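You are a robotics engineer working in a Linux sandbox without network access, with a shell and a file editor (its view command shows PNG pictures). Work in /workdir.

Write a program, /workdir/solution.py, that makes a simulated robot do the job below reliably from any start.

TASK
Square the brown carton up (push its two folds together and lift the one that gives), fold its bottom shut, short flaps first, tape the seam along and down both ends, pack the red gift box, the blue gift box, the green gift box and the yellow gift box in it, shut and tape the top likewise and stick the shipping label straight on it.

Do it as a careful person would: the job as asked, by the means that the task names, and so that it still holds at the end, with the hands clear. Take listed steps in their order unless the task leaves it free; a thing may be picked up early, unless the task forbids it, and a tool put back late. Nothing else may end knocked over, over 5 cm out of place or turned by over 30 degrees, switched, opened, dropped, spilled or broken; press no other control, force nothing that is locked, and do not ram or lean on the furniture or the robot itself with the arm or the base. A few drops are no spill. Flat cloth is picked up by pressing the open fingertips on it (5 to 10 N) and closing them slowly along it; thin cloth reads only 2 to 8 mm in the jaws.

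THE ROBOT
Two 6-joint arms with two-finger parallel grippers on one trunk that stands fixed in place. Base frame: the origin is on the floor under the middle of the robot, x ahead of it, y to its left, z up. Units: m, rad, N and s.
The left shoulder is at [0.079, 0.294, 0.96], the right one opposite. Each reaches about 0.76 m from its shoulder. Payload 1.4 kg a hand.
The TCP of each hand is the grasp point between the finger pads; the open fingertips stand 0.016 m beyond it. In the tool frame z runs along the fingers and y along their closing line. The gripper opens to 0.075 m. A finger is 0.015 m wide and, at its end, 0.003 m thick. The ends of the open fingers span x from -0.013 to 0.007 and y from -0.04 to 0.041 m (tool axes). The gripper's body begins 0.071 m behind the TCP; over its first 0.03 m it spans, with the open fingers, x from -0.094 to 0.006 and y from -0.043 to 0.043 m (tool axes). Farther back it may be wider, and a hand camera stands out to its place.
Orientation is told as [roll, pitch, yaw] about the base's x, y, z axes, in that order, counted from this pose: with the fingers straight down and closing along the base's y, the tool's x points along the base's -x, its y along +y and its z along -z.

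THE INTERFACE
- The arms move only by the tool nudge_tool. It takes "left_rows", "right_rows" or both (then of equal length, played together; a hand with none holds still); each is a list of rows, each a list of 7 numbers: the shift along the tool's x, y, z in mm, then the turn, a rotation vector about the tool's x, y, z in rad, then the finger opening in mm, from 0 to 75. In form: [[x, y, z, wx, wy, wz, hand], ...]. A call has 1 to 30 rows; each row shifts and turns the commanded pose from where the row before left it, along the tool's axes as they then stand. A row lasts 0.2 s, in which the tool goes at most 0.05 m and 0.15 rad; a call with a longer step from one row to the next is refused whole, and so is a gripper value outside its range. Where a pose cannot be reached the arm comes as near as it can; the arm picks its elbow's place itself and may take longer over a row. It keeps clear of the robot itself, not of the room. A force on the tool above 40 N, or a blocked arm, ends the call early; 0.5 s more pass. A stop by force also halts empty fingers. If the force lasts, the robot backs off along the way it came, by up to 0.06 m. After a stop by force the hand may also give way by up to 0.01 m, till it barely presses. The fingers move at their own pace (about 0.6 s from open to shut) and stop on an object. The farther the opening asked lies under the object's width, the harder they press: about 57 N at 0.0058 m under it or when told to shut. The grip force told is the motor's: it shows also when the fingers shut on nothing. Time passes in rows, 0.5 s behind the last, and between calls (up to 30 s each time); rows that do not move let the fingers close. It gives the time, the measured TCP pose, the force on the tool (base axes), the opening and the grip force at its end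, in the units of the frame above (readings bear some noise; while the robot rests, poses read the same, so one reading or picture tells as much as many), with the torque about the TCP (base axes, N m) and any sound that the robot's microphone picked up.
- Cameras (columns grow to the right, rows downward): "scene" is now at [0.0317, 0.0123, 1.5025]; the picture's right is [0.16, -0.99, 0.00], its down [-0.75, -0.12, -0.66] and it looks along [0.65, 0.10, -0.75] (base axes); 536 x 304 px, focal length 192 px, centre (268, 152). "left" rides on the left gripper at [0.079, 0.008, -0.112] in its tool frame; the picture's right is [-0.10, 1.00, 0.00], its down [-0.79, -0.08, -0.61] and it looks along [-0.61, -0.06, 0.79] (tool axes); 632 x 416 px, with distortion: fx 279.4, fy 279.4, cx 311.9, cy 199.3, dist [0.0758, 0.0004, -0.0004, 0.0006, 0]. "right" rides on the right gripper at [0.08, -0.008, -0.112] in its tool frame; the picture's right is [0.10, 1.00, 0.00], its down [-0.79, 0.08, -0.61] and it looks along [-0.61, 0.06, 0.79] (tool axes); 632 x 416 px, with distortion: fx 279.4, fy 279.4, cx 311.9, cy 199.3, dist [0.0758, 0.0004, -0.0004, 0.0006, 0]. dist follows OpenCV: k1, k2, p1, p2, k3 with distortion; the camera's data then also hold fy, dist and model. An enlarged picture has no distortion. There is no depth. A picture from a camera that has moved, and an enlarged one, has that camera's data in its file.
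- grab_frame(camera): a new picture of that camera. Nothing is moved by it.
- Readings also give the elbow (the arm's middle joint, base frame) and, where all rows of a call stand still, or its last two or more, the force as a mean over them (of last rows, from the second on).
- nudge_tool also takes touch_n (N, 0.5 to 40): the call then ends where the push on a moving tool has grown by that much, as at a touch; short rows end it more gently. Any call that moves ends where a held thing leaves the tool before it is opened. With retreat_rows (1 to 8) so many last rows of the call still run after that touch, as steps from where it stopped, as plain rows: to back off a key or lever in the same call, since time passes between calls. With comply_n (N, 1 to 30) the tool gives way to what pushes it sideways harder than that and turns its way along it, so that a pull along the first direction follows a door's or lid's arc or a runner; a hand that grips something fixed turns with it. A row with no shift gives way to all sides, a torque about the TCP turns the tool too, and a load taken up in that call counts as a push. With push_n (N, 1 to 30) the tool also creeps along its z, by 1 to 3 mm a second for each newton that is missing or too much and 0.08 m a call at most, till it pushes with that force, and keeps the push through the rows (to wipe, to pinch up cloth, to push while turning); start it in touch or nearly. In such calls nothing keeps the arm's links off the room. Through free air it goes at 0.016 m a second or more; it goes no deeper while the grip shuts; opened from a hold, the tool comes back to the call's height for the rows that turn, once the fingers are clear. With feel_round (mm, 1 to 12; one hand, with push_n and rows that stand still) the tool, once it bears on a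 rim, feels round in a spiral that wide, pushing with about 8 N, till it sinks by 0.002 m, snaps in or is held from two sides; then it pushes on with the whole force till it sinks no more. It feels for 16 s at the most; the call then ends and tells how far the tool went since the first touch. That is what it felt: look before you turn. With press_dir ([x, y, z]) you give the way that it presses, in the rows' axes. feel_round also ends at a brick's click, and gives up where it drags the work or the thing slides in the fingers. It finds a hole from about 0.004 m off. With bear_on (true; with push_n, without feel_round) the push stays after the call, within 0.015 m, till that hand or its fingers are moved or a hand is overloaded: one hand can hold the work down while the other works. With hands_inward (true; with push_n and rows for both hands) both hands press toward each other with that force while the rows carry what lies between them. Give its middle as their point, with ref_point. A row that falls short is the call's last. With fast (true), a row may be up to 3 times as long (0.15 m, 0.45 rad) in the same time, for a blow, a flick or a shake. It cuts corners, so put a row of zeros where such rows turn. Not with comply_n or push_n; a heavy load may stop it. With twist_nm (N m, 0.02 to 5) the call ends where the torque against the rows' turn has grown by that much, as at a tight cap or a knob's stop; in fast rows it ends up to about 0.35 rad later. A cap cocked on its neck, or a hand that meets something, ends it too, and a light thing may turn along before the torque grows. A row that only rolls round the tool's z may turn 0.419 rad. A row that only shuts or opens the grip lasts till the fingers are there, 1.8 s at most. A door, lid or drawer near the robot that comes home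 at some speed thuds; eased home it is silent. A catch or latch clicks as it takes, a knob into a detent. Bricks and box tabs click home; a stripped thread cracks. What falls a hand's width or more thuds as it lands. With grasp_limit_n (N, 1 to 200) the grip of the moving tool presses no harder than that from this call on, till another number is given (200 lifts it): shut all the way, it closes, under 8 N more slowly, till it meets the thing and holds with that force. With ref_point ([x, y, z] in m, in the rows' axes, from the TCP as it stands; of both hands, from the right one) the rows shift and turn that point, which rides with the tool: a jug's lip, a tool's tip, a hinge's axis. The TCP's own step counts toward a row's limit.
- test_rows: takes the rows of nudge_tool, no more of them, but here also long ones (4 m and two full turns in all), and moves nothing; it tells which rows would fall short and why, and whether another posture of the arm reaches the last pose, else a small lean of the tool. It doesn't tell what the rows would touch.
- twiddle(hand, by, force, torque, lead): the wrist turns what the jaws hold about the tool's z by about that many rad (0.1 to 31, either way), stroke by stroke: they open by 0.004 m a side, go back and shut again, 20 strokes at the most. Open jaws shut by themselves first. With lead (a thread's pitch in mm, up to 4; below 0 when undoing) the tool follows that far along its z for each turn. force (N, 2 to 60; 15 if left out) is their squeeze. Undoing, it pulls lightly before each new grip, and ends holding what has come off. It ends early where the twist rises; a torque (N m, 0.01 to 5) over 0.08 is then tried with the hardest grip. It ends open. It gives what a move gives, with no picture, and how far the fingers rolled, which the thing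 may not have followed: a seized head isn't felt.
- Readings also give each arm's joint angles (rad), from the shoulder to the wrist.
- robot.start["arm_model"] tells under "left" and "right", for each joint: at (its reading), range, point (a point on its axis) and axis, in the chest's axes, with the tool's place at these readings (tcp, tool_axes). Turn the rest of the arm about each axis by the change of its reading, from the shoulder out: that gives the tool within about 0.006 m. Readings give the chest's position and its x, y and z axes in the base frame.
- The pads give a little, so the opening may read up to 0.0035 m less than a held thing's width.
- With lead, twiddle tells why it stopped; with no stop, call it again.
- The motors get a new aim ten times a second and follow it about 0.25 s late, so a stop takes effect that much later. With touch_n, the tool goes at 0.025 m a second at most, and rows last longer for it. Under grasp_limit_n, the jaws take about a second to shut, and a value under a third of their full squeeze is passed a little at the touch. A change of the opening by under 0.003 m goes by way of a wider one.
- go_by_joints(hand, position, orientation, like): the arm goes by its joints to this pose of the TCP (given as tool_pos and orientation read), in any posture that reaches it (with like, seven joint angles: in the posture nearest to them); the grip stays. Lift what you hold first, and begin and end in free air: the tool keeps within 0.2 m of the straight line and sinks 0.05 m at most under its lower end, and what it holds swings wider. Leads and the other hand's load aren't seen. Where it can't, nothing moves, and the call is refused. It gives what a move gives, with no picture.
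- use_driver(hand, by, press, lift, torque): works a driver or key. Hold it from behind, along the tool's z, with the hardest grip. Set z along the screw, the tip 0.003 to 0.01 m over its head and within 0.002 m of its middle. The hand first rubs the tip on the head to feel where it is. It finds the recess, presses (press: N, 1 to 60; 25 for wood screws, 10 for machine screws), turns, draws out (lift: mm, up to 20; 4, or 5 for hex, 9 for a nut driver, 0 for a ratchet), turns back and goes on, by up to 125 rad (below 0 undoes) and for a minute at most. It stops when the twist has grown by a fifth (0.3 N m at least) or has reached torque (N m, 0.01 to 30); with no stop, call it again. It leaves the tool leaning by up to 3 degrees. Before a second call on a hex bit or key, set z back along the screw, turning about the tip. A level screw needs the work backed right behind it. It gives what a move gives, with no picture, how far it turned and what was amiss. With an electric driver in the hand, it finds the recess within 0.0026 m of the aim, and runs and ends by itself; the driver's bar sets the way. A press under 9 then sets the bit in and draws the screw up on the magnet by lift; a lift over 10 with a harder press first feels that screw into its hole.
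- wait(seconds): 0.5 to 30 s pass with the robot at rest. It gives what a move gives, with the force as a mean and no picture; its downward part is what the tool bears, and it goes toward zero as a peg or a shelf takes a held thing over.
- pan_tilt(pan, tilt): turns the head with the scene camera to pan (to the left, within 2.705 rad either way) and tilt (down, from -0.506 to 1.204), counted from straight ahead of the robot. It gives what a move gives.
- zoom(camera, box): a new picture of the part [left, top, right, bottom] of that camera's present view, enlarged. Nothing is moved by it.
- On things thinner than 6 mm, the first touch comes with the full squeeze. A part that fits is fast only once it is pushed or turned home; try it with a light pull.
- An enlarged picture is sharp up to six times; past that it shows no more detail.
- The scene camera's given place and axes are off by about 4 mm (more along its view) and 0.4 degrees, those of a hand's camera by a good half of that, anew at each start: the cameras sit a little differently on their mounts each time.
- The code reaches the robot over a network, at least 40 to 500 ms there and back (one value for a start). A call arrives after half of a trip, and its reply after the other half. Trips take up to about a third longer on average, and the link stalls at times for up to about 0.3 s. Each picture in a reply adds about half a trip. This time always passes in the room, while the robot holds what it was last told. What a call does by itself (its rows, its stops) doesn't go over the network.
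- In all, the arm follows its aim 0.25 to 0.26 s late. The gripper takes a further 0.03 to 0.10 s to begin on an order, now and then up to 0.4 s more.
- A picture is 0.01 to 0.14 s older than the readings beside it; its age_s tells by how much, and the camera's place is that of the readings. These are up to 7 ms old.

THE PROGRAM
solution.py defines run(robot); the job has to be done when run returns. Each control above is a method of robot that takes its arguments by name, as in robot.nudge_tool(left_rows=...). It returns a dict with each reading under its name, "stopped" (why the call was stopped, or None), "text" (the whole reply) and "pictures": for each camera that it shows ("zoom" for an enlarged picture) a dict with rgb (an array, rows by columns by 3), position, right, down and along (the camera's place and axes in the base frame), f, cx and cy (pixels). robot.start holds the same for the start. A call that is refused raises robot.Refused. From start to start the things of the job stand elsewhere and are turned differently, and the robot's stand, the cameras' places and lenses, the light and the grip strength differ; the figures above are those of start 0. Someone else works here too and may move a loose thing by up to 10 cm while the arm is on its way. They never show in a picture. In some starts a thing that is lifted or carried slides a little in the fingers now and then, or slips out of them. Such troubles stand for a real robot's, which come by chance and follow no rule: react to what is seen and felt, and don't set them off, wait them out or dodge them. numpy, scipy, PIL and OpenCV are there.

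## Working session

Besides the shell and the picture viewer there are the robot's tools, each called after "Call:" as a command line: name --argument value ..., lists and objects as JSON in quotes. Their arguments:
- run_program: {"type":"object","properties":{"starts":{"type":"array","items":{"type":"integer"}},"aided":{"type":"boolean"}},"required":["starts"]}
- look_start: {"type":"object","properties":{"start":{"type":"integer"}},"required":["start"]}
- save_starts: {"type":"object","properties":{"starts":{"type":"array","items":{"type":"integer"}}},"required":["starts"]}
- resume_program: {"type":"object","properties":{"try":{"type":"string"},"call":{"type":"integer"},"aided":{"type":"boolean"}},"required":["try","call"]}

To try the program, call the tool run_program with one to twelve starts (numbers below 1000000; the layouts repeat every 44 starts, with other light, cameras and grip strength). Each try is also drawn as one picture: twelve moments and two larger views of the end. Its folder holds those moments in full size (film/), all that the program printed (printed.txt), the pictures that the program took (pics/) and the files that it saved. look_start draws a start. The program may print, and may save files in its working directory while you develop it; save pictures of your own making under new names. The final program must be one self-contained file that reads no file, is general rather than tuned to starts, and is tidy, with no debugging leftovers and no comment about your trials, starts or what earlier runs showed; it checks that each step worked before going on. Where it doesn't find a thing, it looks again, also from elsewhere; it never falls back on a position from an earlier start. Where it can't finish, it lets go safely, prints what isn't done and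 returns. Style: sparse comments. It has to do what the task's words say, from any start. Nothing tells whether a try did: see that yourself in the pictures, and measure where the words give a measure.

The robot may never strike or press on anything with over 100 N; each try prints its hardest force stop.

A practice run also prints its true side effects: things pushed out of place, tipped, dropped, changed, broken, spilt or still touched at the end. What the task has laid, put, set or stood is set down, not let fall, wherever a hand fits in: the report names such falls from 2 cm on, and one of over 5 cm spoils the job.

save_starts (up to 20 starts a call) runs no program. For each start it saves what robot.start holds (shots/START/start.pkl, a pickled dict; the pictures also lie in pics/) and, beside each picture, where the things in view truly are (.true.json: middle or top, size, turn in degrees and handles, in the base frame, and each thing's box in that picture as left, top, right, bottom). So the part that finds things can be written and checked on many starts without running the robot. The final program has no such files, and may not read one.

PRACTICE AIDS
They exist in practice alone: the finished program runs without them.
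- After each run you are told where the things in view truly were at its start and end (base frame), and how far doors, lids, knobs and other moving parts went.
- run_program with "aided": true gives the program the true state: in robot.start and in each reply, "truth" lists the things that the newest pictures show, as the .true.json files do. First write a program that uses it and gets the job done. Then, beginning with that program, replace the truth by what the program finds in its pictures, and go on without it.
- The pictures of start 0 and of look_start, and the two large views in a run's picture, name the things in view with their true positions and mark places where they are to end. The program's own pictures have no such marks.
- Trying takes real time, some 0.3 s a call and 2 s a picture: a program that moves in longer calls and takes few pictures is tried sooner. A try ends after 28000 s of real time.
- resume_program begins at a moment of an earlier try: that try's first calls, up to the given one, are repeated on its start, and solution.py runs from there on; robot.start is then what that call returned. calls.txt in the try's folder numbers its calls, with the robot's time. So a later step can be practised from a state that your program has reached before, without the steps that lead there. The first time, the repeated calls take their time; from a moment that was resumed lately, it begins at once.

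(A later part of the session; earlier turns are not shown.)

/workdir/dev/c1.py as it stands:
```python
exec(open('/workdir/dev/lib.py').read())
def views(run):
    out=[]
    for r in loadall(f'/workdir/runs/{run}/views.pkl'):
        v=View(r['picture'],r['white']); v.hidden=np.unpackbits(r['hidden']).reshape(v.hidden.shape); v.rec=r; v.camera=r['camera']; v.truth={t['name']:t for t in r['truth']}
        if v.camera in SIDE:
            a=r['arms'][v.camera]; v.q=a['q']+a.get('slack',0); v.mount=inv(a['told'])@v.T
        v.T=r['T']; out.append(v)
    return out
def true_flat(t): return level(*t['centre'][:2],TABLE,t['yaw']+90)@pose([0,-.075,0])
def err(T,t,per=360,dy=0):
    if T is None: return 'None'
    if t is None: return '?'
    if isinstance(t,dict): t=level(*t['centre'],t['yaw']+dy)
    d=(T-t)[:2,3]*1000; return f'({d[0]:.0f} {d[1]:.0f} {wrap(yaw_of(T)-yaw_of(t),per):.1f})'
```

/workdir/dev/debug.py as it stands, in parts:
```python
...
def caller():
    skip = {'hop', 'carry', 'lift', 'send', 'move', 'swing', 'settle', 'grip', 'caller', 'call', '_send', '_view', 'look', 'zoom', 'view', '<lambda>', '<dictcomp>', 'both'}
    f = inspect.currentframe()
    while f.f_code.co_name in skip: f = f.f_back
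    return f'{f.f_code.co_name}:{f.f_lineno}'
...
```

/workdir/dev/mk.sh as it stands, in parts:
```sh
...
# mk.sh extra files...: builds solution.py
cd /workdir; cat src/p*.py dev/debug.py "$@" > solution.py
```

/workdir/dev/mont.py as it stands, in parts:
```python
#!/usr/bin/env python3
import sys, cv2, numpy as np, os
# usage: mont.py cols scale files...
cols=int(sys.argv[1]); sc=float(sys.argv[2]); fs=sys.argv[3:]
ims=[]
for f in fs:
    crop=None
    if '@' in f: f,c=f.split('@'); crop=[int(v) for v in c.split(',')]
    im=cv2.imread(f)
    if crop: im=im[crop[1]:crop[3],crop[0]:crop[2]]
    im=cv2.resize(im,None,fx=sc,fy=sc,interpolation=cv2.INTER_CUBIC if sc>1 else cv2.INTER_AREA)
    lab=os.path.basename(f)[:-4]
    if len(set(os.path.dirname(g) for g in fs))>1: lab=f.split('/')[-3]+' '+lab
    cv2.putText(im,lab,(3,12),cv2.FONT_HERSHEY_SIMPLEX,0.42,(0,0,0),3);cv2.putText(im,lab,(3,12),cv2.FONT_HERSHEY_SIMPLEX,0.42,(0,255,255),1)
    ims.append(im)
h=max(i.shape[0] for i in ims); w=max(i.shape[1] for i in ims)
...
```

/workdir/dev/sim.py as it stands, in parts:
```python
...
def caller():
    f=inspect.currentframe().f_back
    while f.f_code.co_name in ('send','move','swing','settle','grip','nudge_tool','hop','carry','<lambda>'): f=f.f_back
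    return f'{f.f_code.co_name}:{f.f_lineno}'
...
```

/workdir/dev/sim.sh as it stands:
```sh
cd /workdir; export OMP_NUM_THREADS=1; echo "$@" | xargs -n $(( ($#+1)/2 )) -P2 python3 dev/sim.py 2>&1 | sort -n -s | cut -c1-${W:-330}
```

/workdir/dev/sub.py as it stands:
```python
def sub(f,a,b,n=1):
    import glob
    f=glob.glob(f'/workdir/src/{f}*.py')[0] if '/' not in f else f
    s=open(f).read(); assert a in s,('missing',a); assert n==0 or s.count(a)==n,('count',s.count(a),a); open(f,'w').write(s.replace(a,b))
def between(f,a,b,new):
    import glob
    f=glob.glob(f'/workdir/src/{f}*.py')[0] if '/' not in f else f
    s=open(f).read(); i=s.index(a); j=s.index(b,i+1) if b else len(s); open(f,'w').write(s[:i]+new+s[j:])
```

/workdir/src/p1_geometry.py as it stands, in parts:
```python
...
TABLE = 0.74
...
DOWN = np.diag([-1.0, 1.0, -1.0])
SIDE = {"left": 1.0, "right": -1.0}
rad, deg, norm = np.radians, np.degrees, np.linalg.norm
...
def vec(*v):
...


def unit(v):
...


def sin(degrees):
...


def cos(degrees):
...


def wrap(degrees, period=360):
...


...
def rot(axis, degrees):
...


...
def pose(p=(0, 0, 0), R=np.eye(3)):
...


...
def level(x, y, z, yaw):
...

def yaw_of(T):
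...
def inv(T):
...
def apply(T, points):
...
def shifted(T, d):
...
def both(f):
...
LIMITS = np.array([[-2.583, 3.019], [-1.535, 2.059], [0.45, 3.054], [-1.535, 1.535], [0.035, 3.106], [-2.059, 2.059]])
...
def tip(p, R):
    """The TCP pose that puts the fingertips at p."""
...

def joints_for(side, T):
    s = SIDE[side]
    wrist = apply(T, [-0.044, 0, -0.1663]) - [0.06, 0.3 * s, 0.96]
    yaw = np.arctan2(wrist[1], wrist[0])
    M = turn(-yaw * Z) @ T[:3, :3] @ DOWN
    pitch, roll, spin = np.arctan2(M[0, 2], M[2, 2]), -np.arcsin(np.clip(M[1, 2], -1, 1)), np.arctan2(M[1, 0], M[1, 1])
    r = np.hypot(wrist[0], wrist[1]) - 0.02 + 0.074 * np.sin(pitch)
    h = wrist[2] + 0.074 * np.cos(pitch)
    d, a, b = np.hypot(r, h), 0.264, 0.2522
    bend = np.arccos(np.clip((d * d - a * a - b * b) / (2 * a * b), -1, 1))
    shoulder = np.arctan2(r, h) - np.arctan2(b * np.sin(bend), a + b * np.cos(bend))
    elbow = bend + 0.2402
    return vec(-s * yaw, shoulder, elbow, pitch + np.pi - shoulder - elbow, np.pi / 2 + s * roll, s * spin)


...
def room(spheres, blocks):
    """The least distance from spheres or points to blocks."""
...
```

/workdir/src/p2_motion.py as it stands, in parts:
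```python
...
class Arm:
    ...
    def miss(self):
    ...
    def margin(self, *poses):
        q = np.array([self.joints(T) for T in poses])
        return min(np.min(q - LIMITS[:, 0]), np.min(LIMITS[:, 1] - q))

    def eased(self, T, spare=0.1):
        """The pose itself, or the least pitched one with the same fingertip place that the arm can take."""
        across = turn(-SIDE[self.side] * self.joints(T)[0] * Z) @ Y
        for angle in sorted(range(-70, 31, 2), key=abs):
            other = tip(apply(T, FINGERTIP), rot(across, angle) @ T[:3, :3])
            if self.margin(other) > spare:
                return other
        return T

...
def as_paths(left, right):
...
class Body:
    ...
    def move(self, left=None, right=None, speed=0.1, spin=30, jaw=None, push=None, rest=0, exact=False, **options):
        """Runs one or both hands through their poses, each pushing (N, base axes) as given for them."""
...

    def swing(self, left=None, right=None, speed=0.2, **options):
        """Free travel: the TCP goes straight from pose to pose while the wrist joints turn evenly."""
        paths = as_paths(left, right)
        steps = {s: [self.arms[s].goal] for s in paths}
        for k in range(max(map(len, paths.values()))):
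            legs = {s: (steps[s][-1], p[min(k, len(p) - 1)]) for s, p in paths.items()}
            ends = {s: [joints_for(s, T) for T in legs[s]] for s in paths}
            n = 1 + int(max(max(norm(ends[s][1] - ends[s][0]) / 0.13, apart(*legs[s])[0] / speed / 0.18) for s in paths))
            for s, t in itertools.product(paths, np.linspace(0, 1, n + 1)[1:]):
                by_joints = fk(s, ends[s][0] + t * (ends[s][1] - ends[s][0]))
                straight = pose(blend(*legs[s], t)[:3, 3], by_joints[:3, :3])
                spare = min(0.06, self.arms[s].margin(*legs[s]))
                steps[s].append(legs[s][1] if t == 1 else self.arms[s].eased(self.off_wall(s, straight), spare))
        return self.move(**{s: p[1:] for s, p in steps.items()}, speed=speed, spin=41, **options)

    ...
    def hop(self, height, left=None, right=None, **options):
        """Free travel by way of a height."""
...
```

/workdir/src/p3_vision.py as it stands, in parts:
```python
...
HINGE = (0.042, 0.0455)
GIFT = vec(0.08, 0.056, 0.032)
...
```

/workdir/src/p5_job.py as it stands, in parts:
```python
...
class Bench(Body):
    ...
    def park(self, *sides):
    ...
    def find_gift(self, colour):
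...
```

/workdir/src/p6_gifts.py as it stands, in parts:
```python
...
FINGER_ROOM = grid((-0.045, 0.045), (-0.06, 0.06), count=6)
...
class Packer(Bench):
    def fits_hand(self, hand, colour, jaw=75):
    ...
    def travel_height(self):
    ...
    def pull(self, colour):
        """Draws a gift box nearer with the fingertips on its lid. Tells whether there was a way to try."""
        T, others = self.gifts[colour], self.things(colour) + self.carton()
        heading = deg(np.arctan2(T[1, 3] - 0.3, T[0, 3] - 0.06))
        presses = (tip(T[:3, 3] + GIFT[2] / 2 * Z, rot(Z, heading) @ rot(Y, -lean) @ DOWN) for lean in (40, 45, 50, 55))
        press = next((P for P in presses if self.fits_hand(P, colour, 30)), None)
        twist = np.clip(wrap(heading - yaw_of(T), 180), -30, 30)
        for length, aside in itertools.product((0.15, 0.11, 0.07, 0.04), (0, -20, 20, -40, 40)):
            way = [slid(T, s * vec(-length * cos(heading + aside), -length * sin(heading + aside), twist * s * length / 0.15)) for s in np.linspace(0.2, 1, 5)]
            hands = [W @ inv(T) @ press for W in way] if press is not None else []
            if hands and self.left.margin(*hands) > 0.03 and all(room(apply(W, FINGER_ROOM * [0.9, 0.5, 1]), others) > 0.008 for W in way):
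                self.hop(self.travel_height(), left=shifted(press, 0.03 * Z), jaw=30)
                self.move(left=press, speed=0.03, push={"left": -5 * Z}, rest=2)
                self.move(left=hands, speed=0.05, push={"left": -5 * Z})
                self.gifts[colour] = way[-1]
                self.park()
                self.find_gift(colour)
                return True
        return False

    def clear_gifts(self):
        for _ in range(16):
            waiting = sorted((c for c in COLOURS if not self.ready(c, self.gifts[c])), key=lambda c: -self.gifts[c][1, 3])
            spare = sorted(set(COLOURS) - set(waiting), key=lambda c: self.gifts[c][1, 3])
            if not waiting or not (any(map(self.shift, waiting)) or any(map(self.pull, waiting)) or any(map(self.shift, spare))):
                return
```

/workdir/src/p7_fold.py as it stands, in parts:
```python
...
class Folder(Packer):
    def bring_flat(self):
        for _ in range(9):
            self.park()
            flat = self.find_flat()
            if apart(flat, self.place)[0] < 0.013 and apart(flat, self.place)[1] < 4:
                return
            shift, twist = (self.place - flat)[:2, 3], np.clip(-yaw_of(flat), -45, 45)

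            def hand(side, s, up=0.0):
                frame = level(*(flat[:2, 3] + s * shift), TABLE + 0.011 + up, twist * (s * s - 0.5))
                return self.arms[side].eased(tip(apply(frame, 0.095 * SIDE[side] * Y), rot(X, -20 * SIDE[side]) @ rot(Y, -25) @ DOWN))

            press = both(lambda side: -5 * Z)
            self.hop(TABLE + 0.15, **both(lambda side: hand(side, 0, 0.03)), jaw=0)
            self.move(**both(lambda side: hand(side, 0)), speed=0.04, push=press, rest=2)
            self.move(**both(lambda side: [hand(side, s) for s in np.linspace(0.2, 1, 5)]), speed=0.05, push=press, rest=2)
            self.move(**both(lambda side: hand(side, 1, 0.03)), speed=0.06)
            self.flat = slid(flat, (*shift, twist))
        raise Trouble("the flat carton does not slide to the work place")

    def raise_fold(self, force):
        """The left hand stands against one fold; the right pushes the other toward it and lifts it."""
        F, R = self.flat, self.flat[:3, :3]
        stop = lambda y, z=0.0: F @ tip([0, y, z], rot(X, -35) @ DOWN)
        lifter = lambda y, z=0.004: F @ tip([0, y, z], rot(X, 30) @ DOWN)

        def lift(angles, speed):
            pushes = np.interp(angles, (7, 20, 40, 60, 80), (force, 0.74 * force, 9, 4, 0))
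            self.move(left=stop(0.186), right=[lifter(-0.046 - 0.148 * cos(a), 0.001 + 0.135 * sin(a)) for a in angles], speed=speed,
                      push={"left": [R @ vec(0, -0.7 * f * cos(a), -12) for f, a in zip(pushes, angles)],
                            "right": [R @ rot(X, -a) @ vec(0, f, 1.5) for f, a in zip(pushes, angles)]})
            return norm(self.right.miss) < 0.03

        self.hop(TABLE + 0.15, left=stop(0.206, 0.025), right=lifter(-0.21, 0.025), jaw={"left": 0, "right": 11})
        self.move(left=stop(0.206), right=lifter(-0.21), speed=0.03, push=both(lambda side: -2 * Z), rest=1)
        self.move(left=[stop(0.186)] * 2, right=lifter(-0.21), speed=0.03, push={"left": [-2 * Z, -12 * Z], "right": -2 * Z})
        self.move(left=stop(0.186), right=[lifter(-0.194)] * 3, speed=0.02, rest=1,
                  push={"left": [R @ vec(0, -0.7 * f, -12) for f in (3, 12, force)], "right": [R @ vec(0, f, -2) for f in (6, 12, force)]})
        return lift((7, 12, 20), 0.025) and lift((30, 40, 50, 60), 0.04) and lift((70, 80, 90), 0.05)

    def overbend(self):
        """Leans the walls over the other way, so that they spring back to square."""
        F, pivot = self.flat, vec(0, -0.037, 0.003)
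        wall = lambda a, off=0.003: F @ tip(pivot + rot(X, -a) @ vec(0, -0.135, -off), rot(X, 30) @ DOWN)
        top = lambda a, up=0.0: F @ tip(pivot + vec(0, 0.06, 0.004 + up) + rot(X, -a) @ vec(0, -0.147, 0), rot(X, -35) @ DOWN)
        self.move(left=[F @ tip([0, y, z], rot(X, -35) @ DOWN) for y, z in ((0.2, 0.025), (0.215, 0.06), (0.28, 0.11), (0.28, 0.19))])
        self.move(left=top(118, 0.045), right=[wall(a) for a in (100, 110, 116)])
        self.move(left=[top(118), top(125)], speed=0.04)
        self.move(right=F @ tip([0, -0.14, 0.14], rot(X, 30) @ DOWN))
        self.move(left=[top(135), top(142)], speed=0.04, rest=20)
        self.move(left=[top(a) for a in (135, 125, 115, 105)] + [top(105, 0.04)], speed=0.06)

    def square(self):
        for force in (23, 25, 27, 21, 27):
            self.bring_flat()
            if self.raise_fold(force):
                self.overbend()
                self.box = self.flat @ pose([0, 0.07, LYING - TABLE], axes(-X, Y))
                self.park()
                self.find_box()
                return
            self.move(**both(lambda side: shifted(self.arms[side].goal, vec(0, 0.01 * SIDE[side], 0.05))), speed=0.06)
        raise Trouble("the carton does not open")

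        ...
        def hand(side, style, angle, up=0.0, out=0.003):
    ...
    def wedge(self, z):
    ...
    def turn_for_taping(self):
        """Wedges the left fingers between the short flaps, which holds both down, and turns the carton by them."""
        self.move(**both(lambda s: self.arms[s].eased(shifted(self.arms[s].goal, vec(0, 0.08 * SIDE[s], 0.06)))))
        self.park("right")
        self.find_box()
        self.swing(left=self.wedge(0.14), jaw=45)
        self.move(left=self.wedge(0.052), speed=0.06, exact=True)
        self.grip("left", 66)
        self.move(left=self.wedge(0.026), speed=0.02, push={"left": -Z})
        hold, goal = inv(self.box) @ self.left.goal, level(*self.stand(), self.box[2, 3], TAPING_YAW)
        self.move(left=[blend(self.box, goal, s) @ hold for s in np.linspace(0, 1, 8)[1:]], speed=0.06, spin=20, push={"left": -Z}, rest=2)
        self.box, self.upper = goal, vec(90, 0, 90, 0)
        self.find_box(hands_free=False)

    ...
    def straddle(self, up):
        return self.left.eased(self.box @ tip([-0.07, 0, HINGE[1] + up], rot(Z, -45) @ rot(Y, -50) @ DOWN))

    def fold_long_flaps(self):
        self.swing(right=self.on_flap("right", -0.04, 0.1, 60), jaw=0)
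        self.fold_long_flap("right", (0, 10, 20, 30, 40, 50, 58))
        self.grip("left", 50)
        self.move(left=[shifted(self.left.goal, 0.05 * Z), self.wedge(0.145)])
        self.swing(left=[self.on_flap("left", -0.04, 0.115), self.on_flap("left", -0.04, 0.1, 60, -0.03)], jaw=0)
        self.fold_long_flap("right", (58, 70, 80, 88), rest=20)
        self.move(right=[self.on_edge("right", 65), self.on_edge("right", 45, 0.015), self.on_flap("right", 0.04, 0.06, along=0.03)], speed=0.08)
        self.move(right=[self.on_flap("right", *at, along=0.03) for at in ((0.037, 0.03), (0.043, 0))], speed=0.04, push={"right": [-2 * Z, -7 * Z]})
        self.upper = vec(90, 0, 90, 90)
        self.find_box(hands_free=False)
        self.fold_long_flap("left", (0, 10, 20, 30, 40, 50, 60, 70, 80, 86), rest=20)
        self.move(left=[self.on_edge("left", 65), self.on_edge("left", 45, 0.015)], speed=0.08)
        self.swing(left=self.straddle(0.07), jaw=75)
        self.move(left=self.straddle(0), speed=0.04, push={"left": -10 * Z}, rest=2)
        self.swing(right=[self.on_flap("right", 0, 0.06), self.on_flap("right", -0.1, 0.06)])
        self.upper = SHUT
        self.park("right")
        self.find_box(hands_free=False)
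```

```bash
cd /workdir; grep -A16 '== 2' runs/035_start13/notes.txt | grep -v park | cut -c1-150 | head -14; echo; grep -B1 -A1 '   >' runs/035_start{1,3}/notes.txt | cut -c25-190 | head -40; grep -A4 'pull:' runs/035_start3/notes.txt | cut -c1-100 | head -16
```

```text
== 2 square @119 231s
   found carton (323 -121 740) 8
   > left hand out of reach, approached as far as the arm can: row 22 (row 22: the arm would meet the robot's body; short by 0.014 m and 0.0 rad)
 #121 237s bring_flat:999 l(319 -35 795) e(0 0 0) F(2 -0 1) w0 r(309 -221 768) e(0 0 0) F(1 -1 1) w0 B(322 -120 732) y89 t102 w2
   > left hand out of reach, approached as far as the arm can: row 1 (row 1: the arm would meet the robot's body; short by 0.021 m and 0.035 rad)
 #122 238s bring_flat:1000 l(320 -37 795) e(0 0 0) F(-0 -1 0) w0 r(315 -221 763) e(0 0 0) F(-1 -0 1) w0 B(322 -120 732) y89 t102 w2
   > left hand out of reach, approached as far as the arm can: row 1 (row 1: the arm would meet the robot's body; short by 0.02 m and 0.035 rad)
 #123 239s bring_flat:1001 l(320 -37 796) e(0 0 0) F(1 1 2) w0 r(316 -220 755) e(0 0 0) F(-2 -1 1) w0 B(322 -120 732) y89 t102 w2
 #124 242s bring_flat:1002 l(403 50 771) e(-4 5 -10) F(-2 2 1) w0 r(405 -146 782) e(12 -2 1) F(-3 0 1) w0 B(322 -119 732) y91 t103 w2
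   found carton (323 -120 740) 9
   > left hand out of reach, approached as far as the arm can: row 21 (row 21: the arm would meet the robot's body; short by 0.008 m and 0.0 rad)
 #127 252s bring_flat:999 l(312 -19 794) e(0 0 0) F(0 -0 2) w0 r(335 -215 797) e(0 0 0) F(1 0 3) w0 B(322 -119 732) y91 t103 w2
   > left hand out of reach, approached as far as the arm can: row 1 (row 1: the arm would meet the robot's body; short by 0.019 m and 0.035 rad)
 #128 253s bring_flat:1000 l(314 -21 794) e(0 0 0) F(-0 0 1) w0 r(332 -215 783) e(0 0 0) F(-0 -0 2) w0 B(322 -119 732) y91 t103 w2

t- #169 318s raise_fold:1021 l(427 132 741) e(-1 19 1) F(-4 8 19) w0 r(437 -283 745) e(0 0 1) F(1 -2 7) w11 B(434 -63 717) y1 t90 w2
t:   > stopped in row 5 (right hand): the force on the tool passed its limit at 40 N (the readings are from after the stop); the commanded pose is now the measured on
t- #170 319s raise_fold:1022 l(427 132 742) e(0 0 0) F(-0 0 2) w0 r(437 -267 745) e(0 0 0) F(-1 1 1) w11 B(434 -62 717) y1 t90 w2

t- #81 150s pull:963 l(701 79 780) e(-3 3 8) F(-2 1 11) w30 B(508 -83 742) y81 t103 w2
t:   > stopped in row 8 (left hand): the force on the tool passed its limit at 40 N (the readings are from after the stop); the commanded pose is now the measured one
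t- #82 152s pull:964 l(670 112 749) e(0 0 0) F(-3 1 3) w30 B(508 -83 742) y81 t103 w2

t- #86 165s pull:963 l(708 79 780) e(-3 5 8) F(-4 2 10) w30 B(508 -83 742) y81 t103 w2
t:   > stopped in row 7 (left hand): the force on the tool passed its limit at 40 N (the readings are from after the stop); the commanded pose is now the measured one
t- #87 168s pull:964 l(679 110 749) e(0 0 0) F(-2 2 4) w30 B(508 -83 742) y81 t103 w2

t- #91 181s pull:963 l(723 72 781) e(4 1 9) F(-1 -1 7) w30 B(508 -83 742) y81 t103 w2
t:   > stopped in row 9 (left hand): the force on the tool passed its limit at 40 N (the readings are from after the stop); the commanded pose is now the measured one
t- #92 184s pull:964 l(679 115 750) e(0 0 0) F(-2 1 3) w30 B(508 -83 742) y81 t103 w2

t- #105 229s pull:962 l(716 82 799) e(4 5 -3) F(-6 2 -1) w30 B(508 -83 742) y81 t103 w2
t:   > stopped in row 4 (left hand): the force on the tool passed its limit at 40 N (the readings are from after the stop); the commanded pose is now the measured one
t- #106 230s pull:963 l(712 84 784) e(0 0 0) F(-3 1 3) w30 B(508 -83 742) y81 t103 w2

t- #126 300s pull:963 l(722 79 781) e(7 -1 9) F(-0 -0 8) w30 B(508 -83 742) y81 t103 w2
t:   > stopped in row 7 (left hand): the force on the tool passed its limit at 40 N (the readings are from after the stop); the commanded pose is now the measured one
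t- #127 302s pull:964 l(693 109 767) e(0 0 0) F(-3 1 1) w30 B(508 -83 742) y81 t103 w2

t- #136 333s pull:963 l(727 79 781) e(9 -2 9) F(-6 2 7) w30 B(508 -83 742) y81 t103 w2
t:   > stopped in row 10 (left hand): the force on the tool passed its limit at 40 N (the readings are from after the stop); the commanded pose is now the measured on
t- #137 336s pull:964 l(680 127 750) e(0 0 0) F(-3 1 3) w30 B(508 -83 742) y81 t103 w2
 #80 148s pull:962 l(701 79 803) e(-3 3 1) F(2 -0 1) w30 B(508 -83 742) y81 t103 w2
 #81 150s pull:963 l(701 79 780) e(-3 3 8) F(-2 1 11) w30 B(508 -83 742) y81 t103 w2
   > stopped in row 8 (left hand): the force on the tool passed its limit at 40 N (the readings are 
 #82 152s pull:964 l(670 112 749) e(0 0 0) F(-3 1 3) w30 B(508 -83 742) y81 t103 w2
 #83 157s park:785 l(344 358 1170) e(-2 -2 5) F(1 -1 -2) w30 
   found green gift box (711 74 756) 46
 #85 163s pull:962 l(711 79 798) e(0 5 -4) F(-8 2 0) w30 B(508 -83 742) y81 t103 w2
 #86 165s pull:963 l(708 79 780) e(-3 5 8) F(-4 2 10) w30 B(508 -83 742) y81 t103 w2
   > stopped in row 7 (left hand): the force on the tool passed its limit at 40 N (the readings are 
 #87 168s pull:964 l(679 110 749) e(0 0 0) F(-2 2 4) w30 B(508 -83 742) y81 t103 w2
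 #88 173s park:785 l(343 356 1169) e(-2 -4 5) F(2 -1 -2) w30 
   found green gift box (719 71 756) 48
 #90 179s pull:962 l(718 74 805) e(-1 3 3) F(0 -0 1) w30 B(508 -83 742) y81 t103 w2
 #91 181s pull:963 l(723 72 781) e(4 1 9) F(-1 -1 7) w30 B(508 -83 742) y81 t103 w2
   > stopped in row 9 (left hand): the force on the tool passed its limit at 40 N (the readings are 
 #92 184s pull:964 l(679 115 750) e(0 0 0) F(-2 1 3) w30 B(508 -83 742) y81 t103 w2
```

```bash
cd /workdir && for n in 3 16; do sed -n '/== 2/,$p' runs/035_start$n/notes.txt | grep -e found -e :1001 -e '>' | sed 's/ B(.*//; s/bring_flat//' | cut -c1-130 | sed -n '1,7p;16,19p'; echo; done; sed -n '/#168/,$p' runs/035_start1/notes.txt | grep -v -e park -e '>' -e found -e bring_flat| sed -E 's/ #[0-9]+ [0-9]+s [a-z_]*//; s/ B\(([0-9]+) ([-0-9]+) [0-9]+\)/ B\1,\2/; s/ w(0|11|55) / /g' | cut -c1-150
```

```text
   found carton (511 -95 740) -0
 #159 406s :1001 l(435 27 755) e(15 2 4) F(5 -1 3) w0 r(450 -186 756) e(30 -21 5) F(4 -2 4) w0
   found carton (452 -77 740) 2
 #165 421s :1001 l(438 27 755) e(17 2 4) F(4 -0 4) w0 r(445 -184 755) e(27 -19 4) F(4 -1 5) w0
   found carton (446 -75 740) 1
 #171 436s :1001 l(435 27 755) e(13 2 4) F(4 -1 3) w0 r(440 -184 755) e(21 -19 4) F(2 -2 7) w0
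   found carton (444 -75 740) 1
 #201 509s :1001 l(432 29 755) e(12 4 4) F(3 0 6) w0 r(432 -185 755) e(12 -20 4) F(-1 -3 9) w0
   found carton (439 -73 740) -0
 #207 524s :1001 l(430 30 754) e(11 5 3) F(3 2 6) w0 r(432 -184 755) e(11 -19 4) F(0 -3 9) w0

   found carton (448 35 740) 75
 #137 246s :1001 l(419 174 752) e(-17 -4 1) F(-6 2 12) w0 r(392 -10 757) e(28 -12 6) F(5 -2 3) w0
   found carton (431 62 740) 53
 #143 262s :1001 l(396 169 750) e(-40 -9 -1) F(-9 4 18) w0 r(391 -8 757) e(28 -10 6) F(5 1 3) w0
   found carton (430 67 740) 41
 #149 278s :1001 l(398 169 750) e(-35 -10 -1) F(-10 2 17) w0 r(398 -11 757) e(31 -12 6) F(5 -1 4) w0
   found carton (430 67 740) 29
 #179 353s :1001 l(397 182 751) e(-3 -3 0) F(2 0 6) w0 r(403 -22 756) e(4 -17 5) F(-0 -4 12) w0
   found carton (414 83 740) -3
 #185 367s :1001 l(398 183 752) e(1 -2 1) F(2 -0 5) w0 r(401 -21 756) e(-1 -16 5) F(0 -4 12) w0

:1020 l(427 132 743) e(-1 -1 3) F(-0 2 6) r(438 -283 745) e(1 0 1) F(-0 -2 6) B434,-63 y1 t90 w2
:1021 l(427 132 741) e(-1 19 1) F(-4 8 19) r(437 -283 745) e(0 0 1) F(1 -2 7) B434,-63 y1 t90 w2
:1022 l(427 132 742) e(0 0 0) F(-0 0 2) r(437 -267 745) e(0 0 0) F(-1 1 1) B434,-62 y1 t90 w2
:1024 l(437 118 743) e(8 6 3) F(-3 15 16) r(425 -248 781) e(-12 11 -6) F(0 -13 0) w10 B434,-56 y88 t90 w16
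:1024 l(437 119 742) e(9 7 2) F(-2 6 17) r(431 -201 856) e(-4 -7 -2) F(-1 -6 1) B437,-40 y88 t90 w51
:1024 l(437 119 742) e(9 7 2) F(-3 4 16) r(433 -120 889) e(-1 0 13) F(-4 -2 4) B438,-1 y88 t90 w87
:1031 l(427 206 923) e(0 -1 -7) F(0 -0 -1) B438,-1 y89 t90 w86
:1032 l(430 16 920) e(-1 -2 -2) F(-4 2 -0) r(435 -50 879) e(3 4 14) F(-4 -1 3) B439,35 y89 t90 w114
:1033 l(431 26 884) e(0 -8 16) F(3 -0 6) B439,40 y89 t90 w118
:1034 r(434 -219 876) e(-1 -6 -4) F(-2 1 -1) B439,40 y89 t90 w118
:1035 l(430 54 856) e(1 -11 18) F(-1 1 6) B438,51 y89 t90 w135
:1036 l(429 -12 918) e(-2 1 -11) F(1 1 -1) B438,-6 y89 t90 w90
   box True (435 -3 818) 90 c90 (1 2 1 0) | B438,-6 y89 t90 w90
== 3 roll @182 356s
:1083 l(436 151 814) e(-0 0 -4) F(0 1 1) r(436 -160 816) e(1 -4 -2) F(-1 -0 3) B438,-6 y89 t90 w90
:1084 l(437 114 817) e(1 0 -2) F(0 1 2) r(437 -124 818) e(2 -5 -0) F(0 -0 2) B438,-6 y89 t90 w90
:1085 l(435 108 818) e(-1 -6 -1) F(0 11 0) r(436 -118 820) e(1 1 1) F(-1 -11 0) B437,-8 y90 t90 w90
:1086 l(416 90 877) e(-4 -7 -2) F(-6 9 -0) r(419 -135 879) e(-1 2 0) F(-4 -8 -1) B422,-26 y90 t179 w90
:1087 l(419 89 863) e(-1 -7 2) F(-0 6 1) r(419 -137 862) e(-1 -0 1) F(0 -7 1) B422,-27 y89 t180 w91
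:1088 l(420 90 862) e(-0 -7 5) F(1 4 4) r(420 -137 861) e(-0 -1 4) F(-0 -3 2) B423,-27 y89 t180 w90
:1089 l(418 93 862) e(-2 -4 1) F(-2 -0 -1) r(421 -140 861) e(1 -3 0) F(-2 0 -1) B423,-27 y89 t180 w90
:1090 l(419 132 860) e(-1 -2 -1) F(-5 -1 1) r(420 -179 859) e(0 -6 -2) F(2 1 0) B423,-27 y89 t180 w90
   box True (421 -24 861) 90 c90 (1 0 1 1) | B423,-27 y89 t180 w90
== 4 short @192 379s
:1109 l(424 147 956) e(1 -1 -2) F(4 1 2) r(421 -198 957) e(1 -3 -1) F(4 -1 1) B423,-27 y89 t180 w90
:1110 l(422 108 951) e(-0 0 -7) F(4 0 1) r(420 -159 953) e(-1 -4 -5) F(3 -0 0) B423,-27 y89 t180 w90
:1111 l(426 69 946) e(4 16 -0) F(-4 6 2) r(422 -120 945) e(1 -19 -1) F(-4 -5 2) B428,-28 y88 t180 w91 b[25 24 0 0]
:1112 l(426 38 870) e(4 -16 10) F(1 -3 2) r(430 -91 871) e(9 10 12) F(-0 2 4) B428,-28 y88 t180 w91 b[134 135 0 0]
:1113 l(423 45 932) e(1 -2 -8) F(4 -1 1) r(420 -100 934) e(-1 -6 -6) F(3 1 1) B428,-28 y88 t180 w90 b[80 80 0 0]
== 5 wedge @199 399s
:1121 l(422 125 993) e(1 -2 -7) F(-0 -0 -1) r(424 -177 998) e(3 -3 -1) F(-3 1 -3) B428,-28 y88 t180 w90 b[80 80 0 0]
   box True (426 -24 861) 88 c90 (79 1 79 0) | B428,-28 y88 t180 w90 b[80 80 0 0]
:1124 l(380 -24 1000) e(1 -2 -1) F(2 -1 0) w45 B428,-28 y88 t180 w90 b[80 80 0 0]
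:1125 l(380 -25 913) e(2 -2 -0) F(1 -1 2) w45 B428,-28 y88 t180 w90 b[80 80 0 0]
:1126 l(380 -24 912) e(2 -2 -1) F(2 -2 2) w66 B427,-28 y88 t180 w90 b[80 80 0 0]
:1127 l(378 -22 883) e(0 0 -4) F(3 -3 2) w65 B426,-27 y88 t180 w90 b[102 102 -0 0]
:1129 l(394 26 879) e(-5 2 -8) F(-2 2 -2) w65 B419,-17 y28 t180 w91 b[104 104 -1 0]
   box True (417 -14 861) 28 c92 (90 0 91 1) | B419,-17 y28 t180 w91 b[104 104 -1 0]
== 6 long @209 422s
:1155 r(472 -120 999) e(0 -3 -7) F(-4 1 -2) B418,-17 y28 t180 w91 b[104 103 -1 0]
:1147 r(445 -72 996) e(-2 -3 -4) F(4 -1 0) B416,-16 y26 t180 w90 b[104 103 -1 1]
:1148 r(446 -72 984) e(-1 -2 2) F(-0 -2 13) B416,-16 y26 t180 w90 b[103 103 -1 4]
:1149 r(431 -33 972) e(15 -20 25) F(-3 -14 16) B416,-9 y25 t180 w92 b[103 102 -1 30]
:1157 l(383 44 879) e(-16 21 -8) F(-2 6 0) w50 B418,-8 y25 t180 w92 b[95 95 -6 38]
:1158 l(398 33 997) e(4 4 -9) F(0 0 -1) w50 B419,-9 y25 t180 w92 b[89 86 -1 55]
:1159 l(334 74 1000) e(-2 -1 -6) F(2 -1 0) B420,-10 y26 t180 w92 b[89 86 -1 57]
:1149 r(417 -6 909) e(6 -3 0) F(0 0 7) B418,-15 y25 t180 w92 b[90 90 -1 90]
:1161 r(459 -36 963) e(-2 -4 -4) F(-4 -1 -1) B418,-16 y25 t180 w91 b[88 86 -1 51]
:1162 r(460 -34 912) e(0 -5 6) F(-2 -3 14) B416,-13 y25 t180 w92 b[90 90 -1 90]
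   box True (414 -10 861) 25 c92 (90 -2 88 90) | B416,-13 y25 t180 w92 b[90 90 -1 90]
:1147 l(360 35 993) e(-1 1 -7) F(-2 2 -1) B416,-12 y25 t180 w92 b[90 90 -1 90]
:1148 l(366 34 981) e(6 -1 -1) F(-0 1 13) B416,-12 y25 t180 w92 b[90 90 3 90]
:1149 l(396 -33 911) e(3 0 -0) F(-0 2 7) B416,-12 y25 t180 w92 b[90 90 86 90]
:1166 l(381 -16 968) e(-3 -2 -7) F(0 -1 -3) B416,-11 y25 t180 w92 b[90 90 49 90]
:1167 l(351 -43 974) e(0 -4 -3) F(-1 3 -1) w75 B415,-9 y25 t180 w92 b[90 90 42 90] t[0 - - -4]
:1168 l(360 -44 916) e(9 -5 9) F(0 -0 14) w75 B415,-9 y25 t180 w92 b[90 90 90 90] t[- -0 - -3]
:1169 r(490 -175 966) e(1 -5 -0) F(-4 2 0) B416,-13 y25 t180 w92 b[90 90 90 90] t[- -0 2 -0]
   box True (415 -10 861) 25 c92 (90 90 90 89) | B416,-13 y25 t180 w92 b[90 90 90 90] t[- -0 2 -0]
== end @231 479s
```

```bash
cd /workdir && python3 - <<'E'
exec(open('dev/sub.py').read())
sub('p1','def joints_for(','''def resting(p, R, jaw=0):
    """The TCP pose with the fingertips over p and their lowest corner at its height."""
    return shifted(tip(p, R), abs(R[2, :2]) @ [0.01, 0.003 + jaw / 2000] * Z)


def joints_for(''')
sub('p2','''        return min(np.min(q - LIMITS[:, 0]), np.min(LIMITS[:, 1] - q))
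''','''        x, _, z = np.transpose([apply(T, [0.09, 0, -0.122]) for T in poses])
        camera_off_trunk = np.maximum(x - 0.185, z - 0.97).min()
        return min(np.min(q - LIMITS[:, 0]), np.min(LIMITS[:, 1] - q), 6 * camera_off_trunk)
''')
sub('p2','range(-70, 31, 2)','range(-70, 41, 2)')
sub('p2','''    def swing(self''','''    def rub(self, press, left=None, right=None, drag=0.6, tolerance=0.004, **options):
        """Moves hands that press down on something, making up at each pose for what friction has held them back."""
        paths = as_paths(left, right)
        count = len(next(iter(paths.values())))
        lead = {s: (self.arms[s].at - p[0])[2, 3] * Z for s, p in paths.items()}
        pull = {}
        for k in range(count + 2):
            goals = {s: p[min(k, count - 1)] for s, p in paths.items()}
            for s in paths if k < count else ():
                way = (goals[s] - self.arms[s].at)[:3, 3] * [1, 1, 0]
                pull[s] = drag * way / max(norm(way), 0.008)
            if not self.move(**{s: shifted(goals[s], lead[s]) for s in paths}, push={s: press * (pull[s] - Z) for s in paths}, **options):
                return
            misses = {s: self.arms[s].end - apply(goals[s], self.arms[s].push_at) for s in paths}
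            lead = {s: np.r_[np.clip(lead[s][:2] - 0.8 * misses[s][:2], -0.04, 0.04), max(misses[s][2], 0)] for s in paths}
            if k >= count - 1 and max(norm(miss[:2]) for miss in misses.values()) < tolerance:
                return

    def swing(self''')
between('p6','        presses = (tip(','    def clear_gifts','''        twist = wrap(heading - yaw_of(T), 180)
        edge = max(apply(T, GIFT / 2 * [(1, 0, 1), (-1, 0, 1), (0, 1, 1), (0, -1, 1)]), key=lambda p: unit((p - T[:3, 3])[:2]) @ [cos(heading), sin(heading)])
        hooks = (pose(edge, rot(Z, heading) @ rot(Y, -lean)) @ tip([0.005 if spin else 0.01, 0, -0.016], rot(Z, spin) @ DOWN)
                 for lean in range(30, 71, 5) for spin in (0, -90, 90))
        hook = next((H for H in hooks if self.fits_hand(H, colour, 0) and self.left.margin(shifted(H, 0.012 * H[:3, 2])) > 0.03), None)
        for length, aside in itertools.product((0.14, 0.1, 0.07, 0.04), np.sign(twist) * vec(15, 0, 35, -20) if hook is not None else ()):
            way = [-s * length * vec(cos(heading + aside), sin(heading + aside), 0) for s in np.linspace(0.25, 1, 4)]
            if self.left.margin(shifted(hook, way[-1])) > 0.03 and all(
                    room(apply(T, FINGER_ROOM * [0.9, 0.5, 1]) + d, others) > 0.008 and self.fits_hand(shifted(hook, d), colour, 0) for d in way):
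                self.hop(self.travel_height(), left=shifted(hook, 0.03 * Z), jaw=0, exact=True)
                self.move(left=hook, speed=0.03, exact=True)
                self.move(left=[shifted(hook, d) for d in way], speed=0.04)
                self.gifts[colour] = shifted(T, way[-1])
                self.park()
                self.find_gift(colour)
                return True
        return False

''')
sub('p6','Draws a gift box nearer with the fingertips on its lid.','Draws a gift box nearer with the fingers hooked over its far edge.')
between('p7','            def hand(side, s, up=0.0):','            self.flat = slid','''            def hand(side, s, up=0.0):
                frame = level(*(flat[:2, 3] + s * shift), TABLE + 0.011 + up, twist * (s ** 1.5 - 0.5))
                spot = apply(frame, 0.095 * SIDE[side] * Y)
                return self.arms[side].eased(resting(spot, rot(X, -20 * SIDE[side]) @ rot(Y, np.interp(spot[0], (0.33, 0.55), (0, -35))) @ DOWN))

            self.hop(TABLE + 0.15, **both(lambda side: hand(side, 0, 0.025)), jaw=0)
            self.move(**both(lambda side: hand(side, 0)), speed=0.04, push=both(lambda side: -2 * Z))
            self.rub(3, **both(lambda side: [hand(side, s) for s in np.linspace(0, 1, 3 + int(norm(shift) / 0.03 + abs(twist) / 15))[1:]]), speed=0.04)
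            self.move(**both(lambda side: hand(side, 1, 0.03)), speed=0.06)
''')
sub('p7','[0] < 0.013 and','[0] < 0.012 and')
between('p7','    def raise_fold','    def overbend','''    def raise_fold(self, force):
        """The left hand stands against one fold; the right pushes the other toward it and lifts it."""
        F, R = self.flat, self.flat[:3, :3]
        stop = lambda y, z: F @ tip([0, y, z], rot(X, -35) @ DOWN)
        lifter = lambda y, z: F @ tip([0, y, z], rot(X, 30) @ DOWN)
        felt = lambda: [apply(inv(F), arm.end) for arm in (self.left, self.right)]

        def lift(angles, speed):
            pushes = np.interp(angles, (7, 20, 40, 60, 80), (force, 0.74 * force, 9, 4, 0))
            self.move(left=self.left.goal, right=[lifter(fold + 0.148 * (1 - cos(a)), 0.001 + 0.135 * sin(a)) for a in angles], speed=speed,
                      push={"left": [R @ vec(0, -0.7 * f * cos(a), -12) for f, a in zip(pushes, angles)],
                            "right": [R @ rot(X, -a) @ vec(0, f, 1.5) for f, a in zip(pushes, angles)]})
            return norm(self.right.miss) < 0.035

        self.hop(TABLE + 0.15, left=stop(0.203, 0.025), right=lifter(-0.207, 0.025), jaw={"left": 0, "right": 11}, exact=True)
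        self.move(left=stop(0.203, 0), right=lifter(-0.207, 0.002), speed=0.03, push=both(lambda side: -2 * Z), rest=1)
        (_, _, left_z), (_, _, right_z) = felt()
        self.move(left=[stop(0.2, left_z + 0.003), stop(0.186, left_z + 0.002)], right=[lifter(y, right_z) for y in (-0.203, -0.194)],
                  speed=0.02, push={"left": [0 * Y, R @ -Y], "right": [0 * Y, R @ Y]}, rest=1)
        self.move(left=stop(felt()[0][1], left_z), push={"left": R @ vec(0, -2, -12)})
        self.move(left=self.left.goal, right=[lifter(-0.194, right_z)] * 5, rest=2,
                  push={"left": R @ vec(0, -4, -12), "right": [R @ vec(0, f, -1) for f in range(3, 8)]})
        fold = felt()[1][1]
        self.move(left=self.left.goal, right=[lifter(fold, right_z)] * 6,
                  push={"left": [R @ vec(0, -0.7 * f, -12) for f in np.linspace(9, force, 6)], "right": [R @ vec(0, f, -1) for f in np.linspace(9, force, 6)]})
        return norm(self.right.miss) < 0.025 and lift((7, 12, 20), 0.025) and lift((30, 40, 50, 60), 0.04) and lift((70, 80, 90), 0.05)

''')
sub('p7','(23, 25, 27, 21, 27)','(21, 24, 26, 19, 26)')
sub('p7','''        self.move(left=self.wedge(0.026), speed=0.02, push={"left": -Z})
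''','''        self.move(left=self.wedge(0.028), speed=0.02, exact=True)
''')
sub('p7','spin=20, push={"left": -Z}, rest=2)','spin=20, exact=True)')
sub('p7','(0, 10, 20, 30, 40, 50, 58))','(0, 10, 20, 30, 40, 48))')
sub('p7','(58, 70, 80, 88)','(48, 60, 70, 80, 88)')
sub('p7','self.box @ tip([-0.07, 0, HINGE[1] + up], rot(Z, -45) @ rot(Y, -50) @ DOWN)','self.box @ resting([-0.07, 0, HINGE[1] + 0.002 + up], rot(Z, -45) @ rot(Y, -50) @ DOWN)')
sub('p7','(0.043, 0))]','(0.043, 0.005))]')
sub('dev/debug.py',"skip = {'hop',","skip = {'hop', 'rub',")
sub('dev/sim.py',"'hop','carry'","'hop','rub','carry'")
E
dev/sim.sh 3 5 6 9 11 13 14 15 18 2 | sed 's/fold_long_flap:[0-9]*.arms8//'; dev/mont.py 2 1 runs/035_start1/pics/$(ls runs/035_start1/pics | grep zoom.png | tail -1) runs/035_start1/pics/$(ls runs/035_start1/pics | grep left.png | tail -1)
```

```text
2 [ 0.42 -0.  ] bgr [] 272s 96c cpu2  fold_long_flap:180/arms10
3 [ 0.42 -0.07] YYbyyyyyyyyyyyyy ['green'] 618s 252c cpu8  fold_long_flap:180/arms10
5 [ 0.42 -0.06] grBb [] 309s 105c cpu3  fold_long_flap:180/arms10
6 [ 0.42 -0.07] brYy [] 307s 107c cpu3  park:30/wall-68 pull:110/lleaflet1 fold_long_flap:180/arms10
9 [ 0.42 -0.07] yrGg [] 302s 106c cpu3  fold_long_flap:180/arms10
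11 [0.37 0.08] gyByyyyyyyyyyyyy ['blue'] 657s 262c cpu9  fold_long_flap:180/arms10
13 [ 0.42 -0.07] ygr [] 286s 99c cpu3  fold_long_flap:180/arms10
14 [ 0.42 -0.07] byr [] 287s 100c cpu2  fold_long_flap:180/arms10
15 [ 0.42 -0.07] yrGg [] 304s 104c cpu3  fold_long_flap:180/arms10
18 [ 0.42 -0.07] byGg [] 305s 108c cpu3  park:30/wall-53 fold_long_flap:180/arms10
(416, 1264, 3)
```

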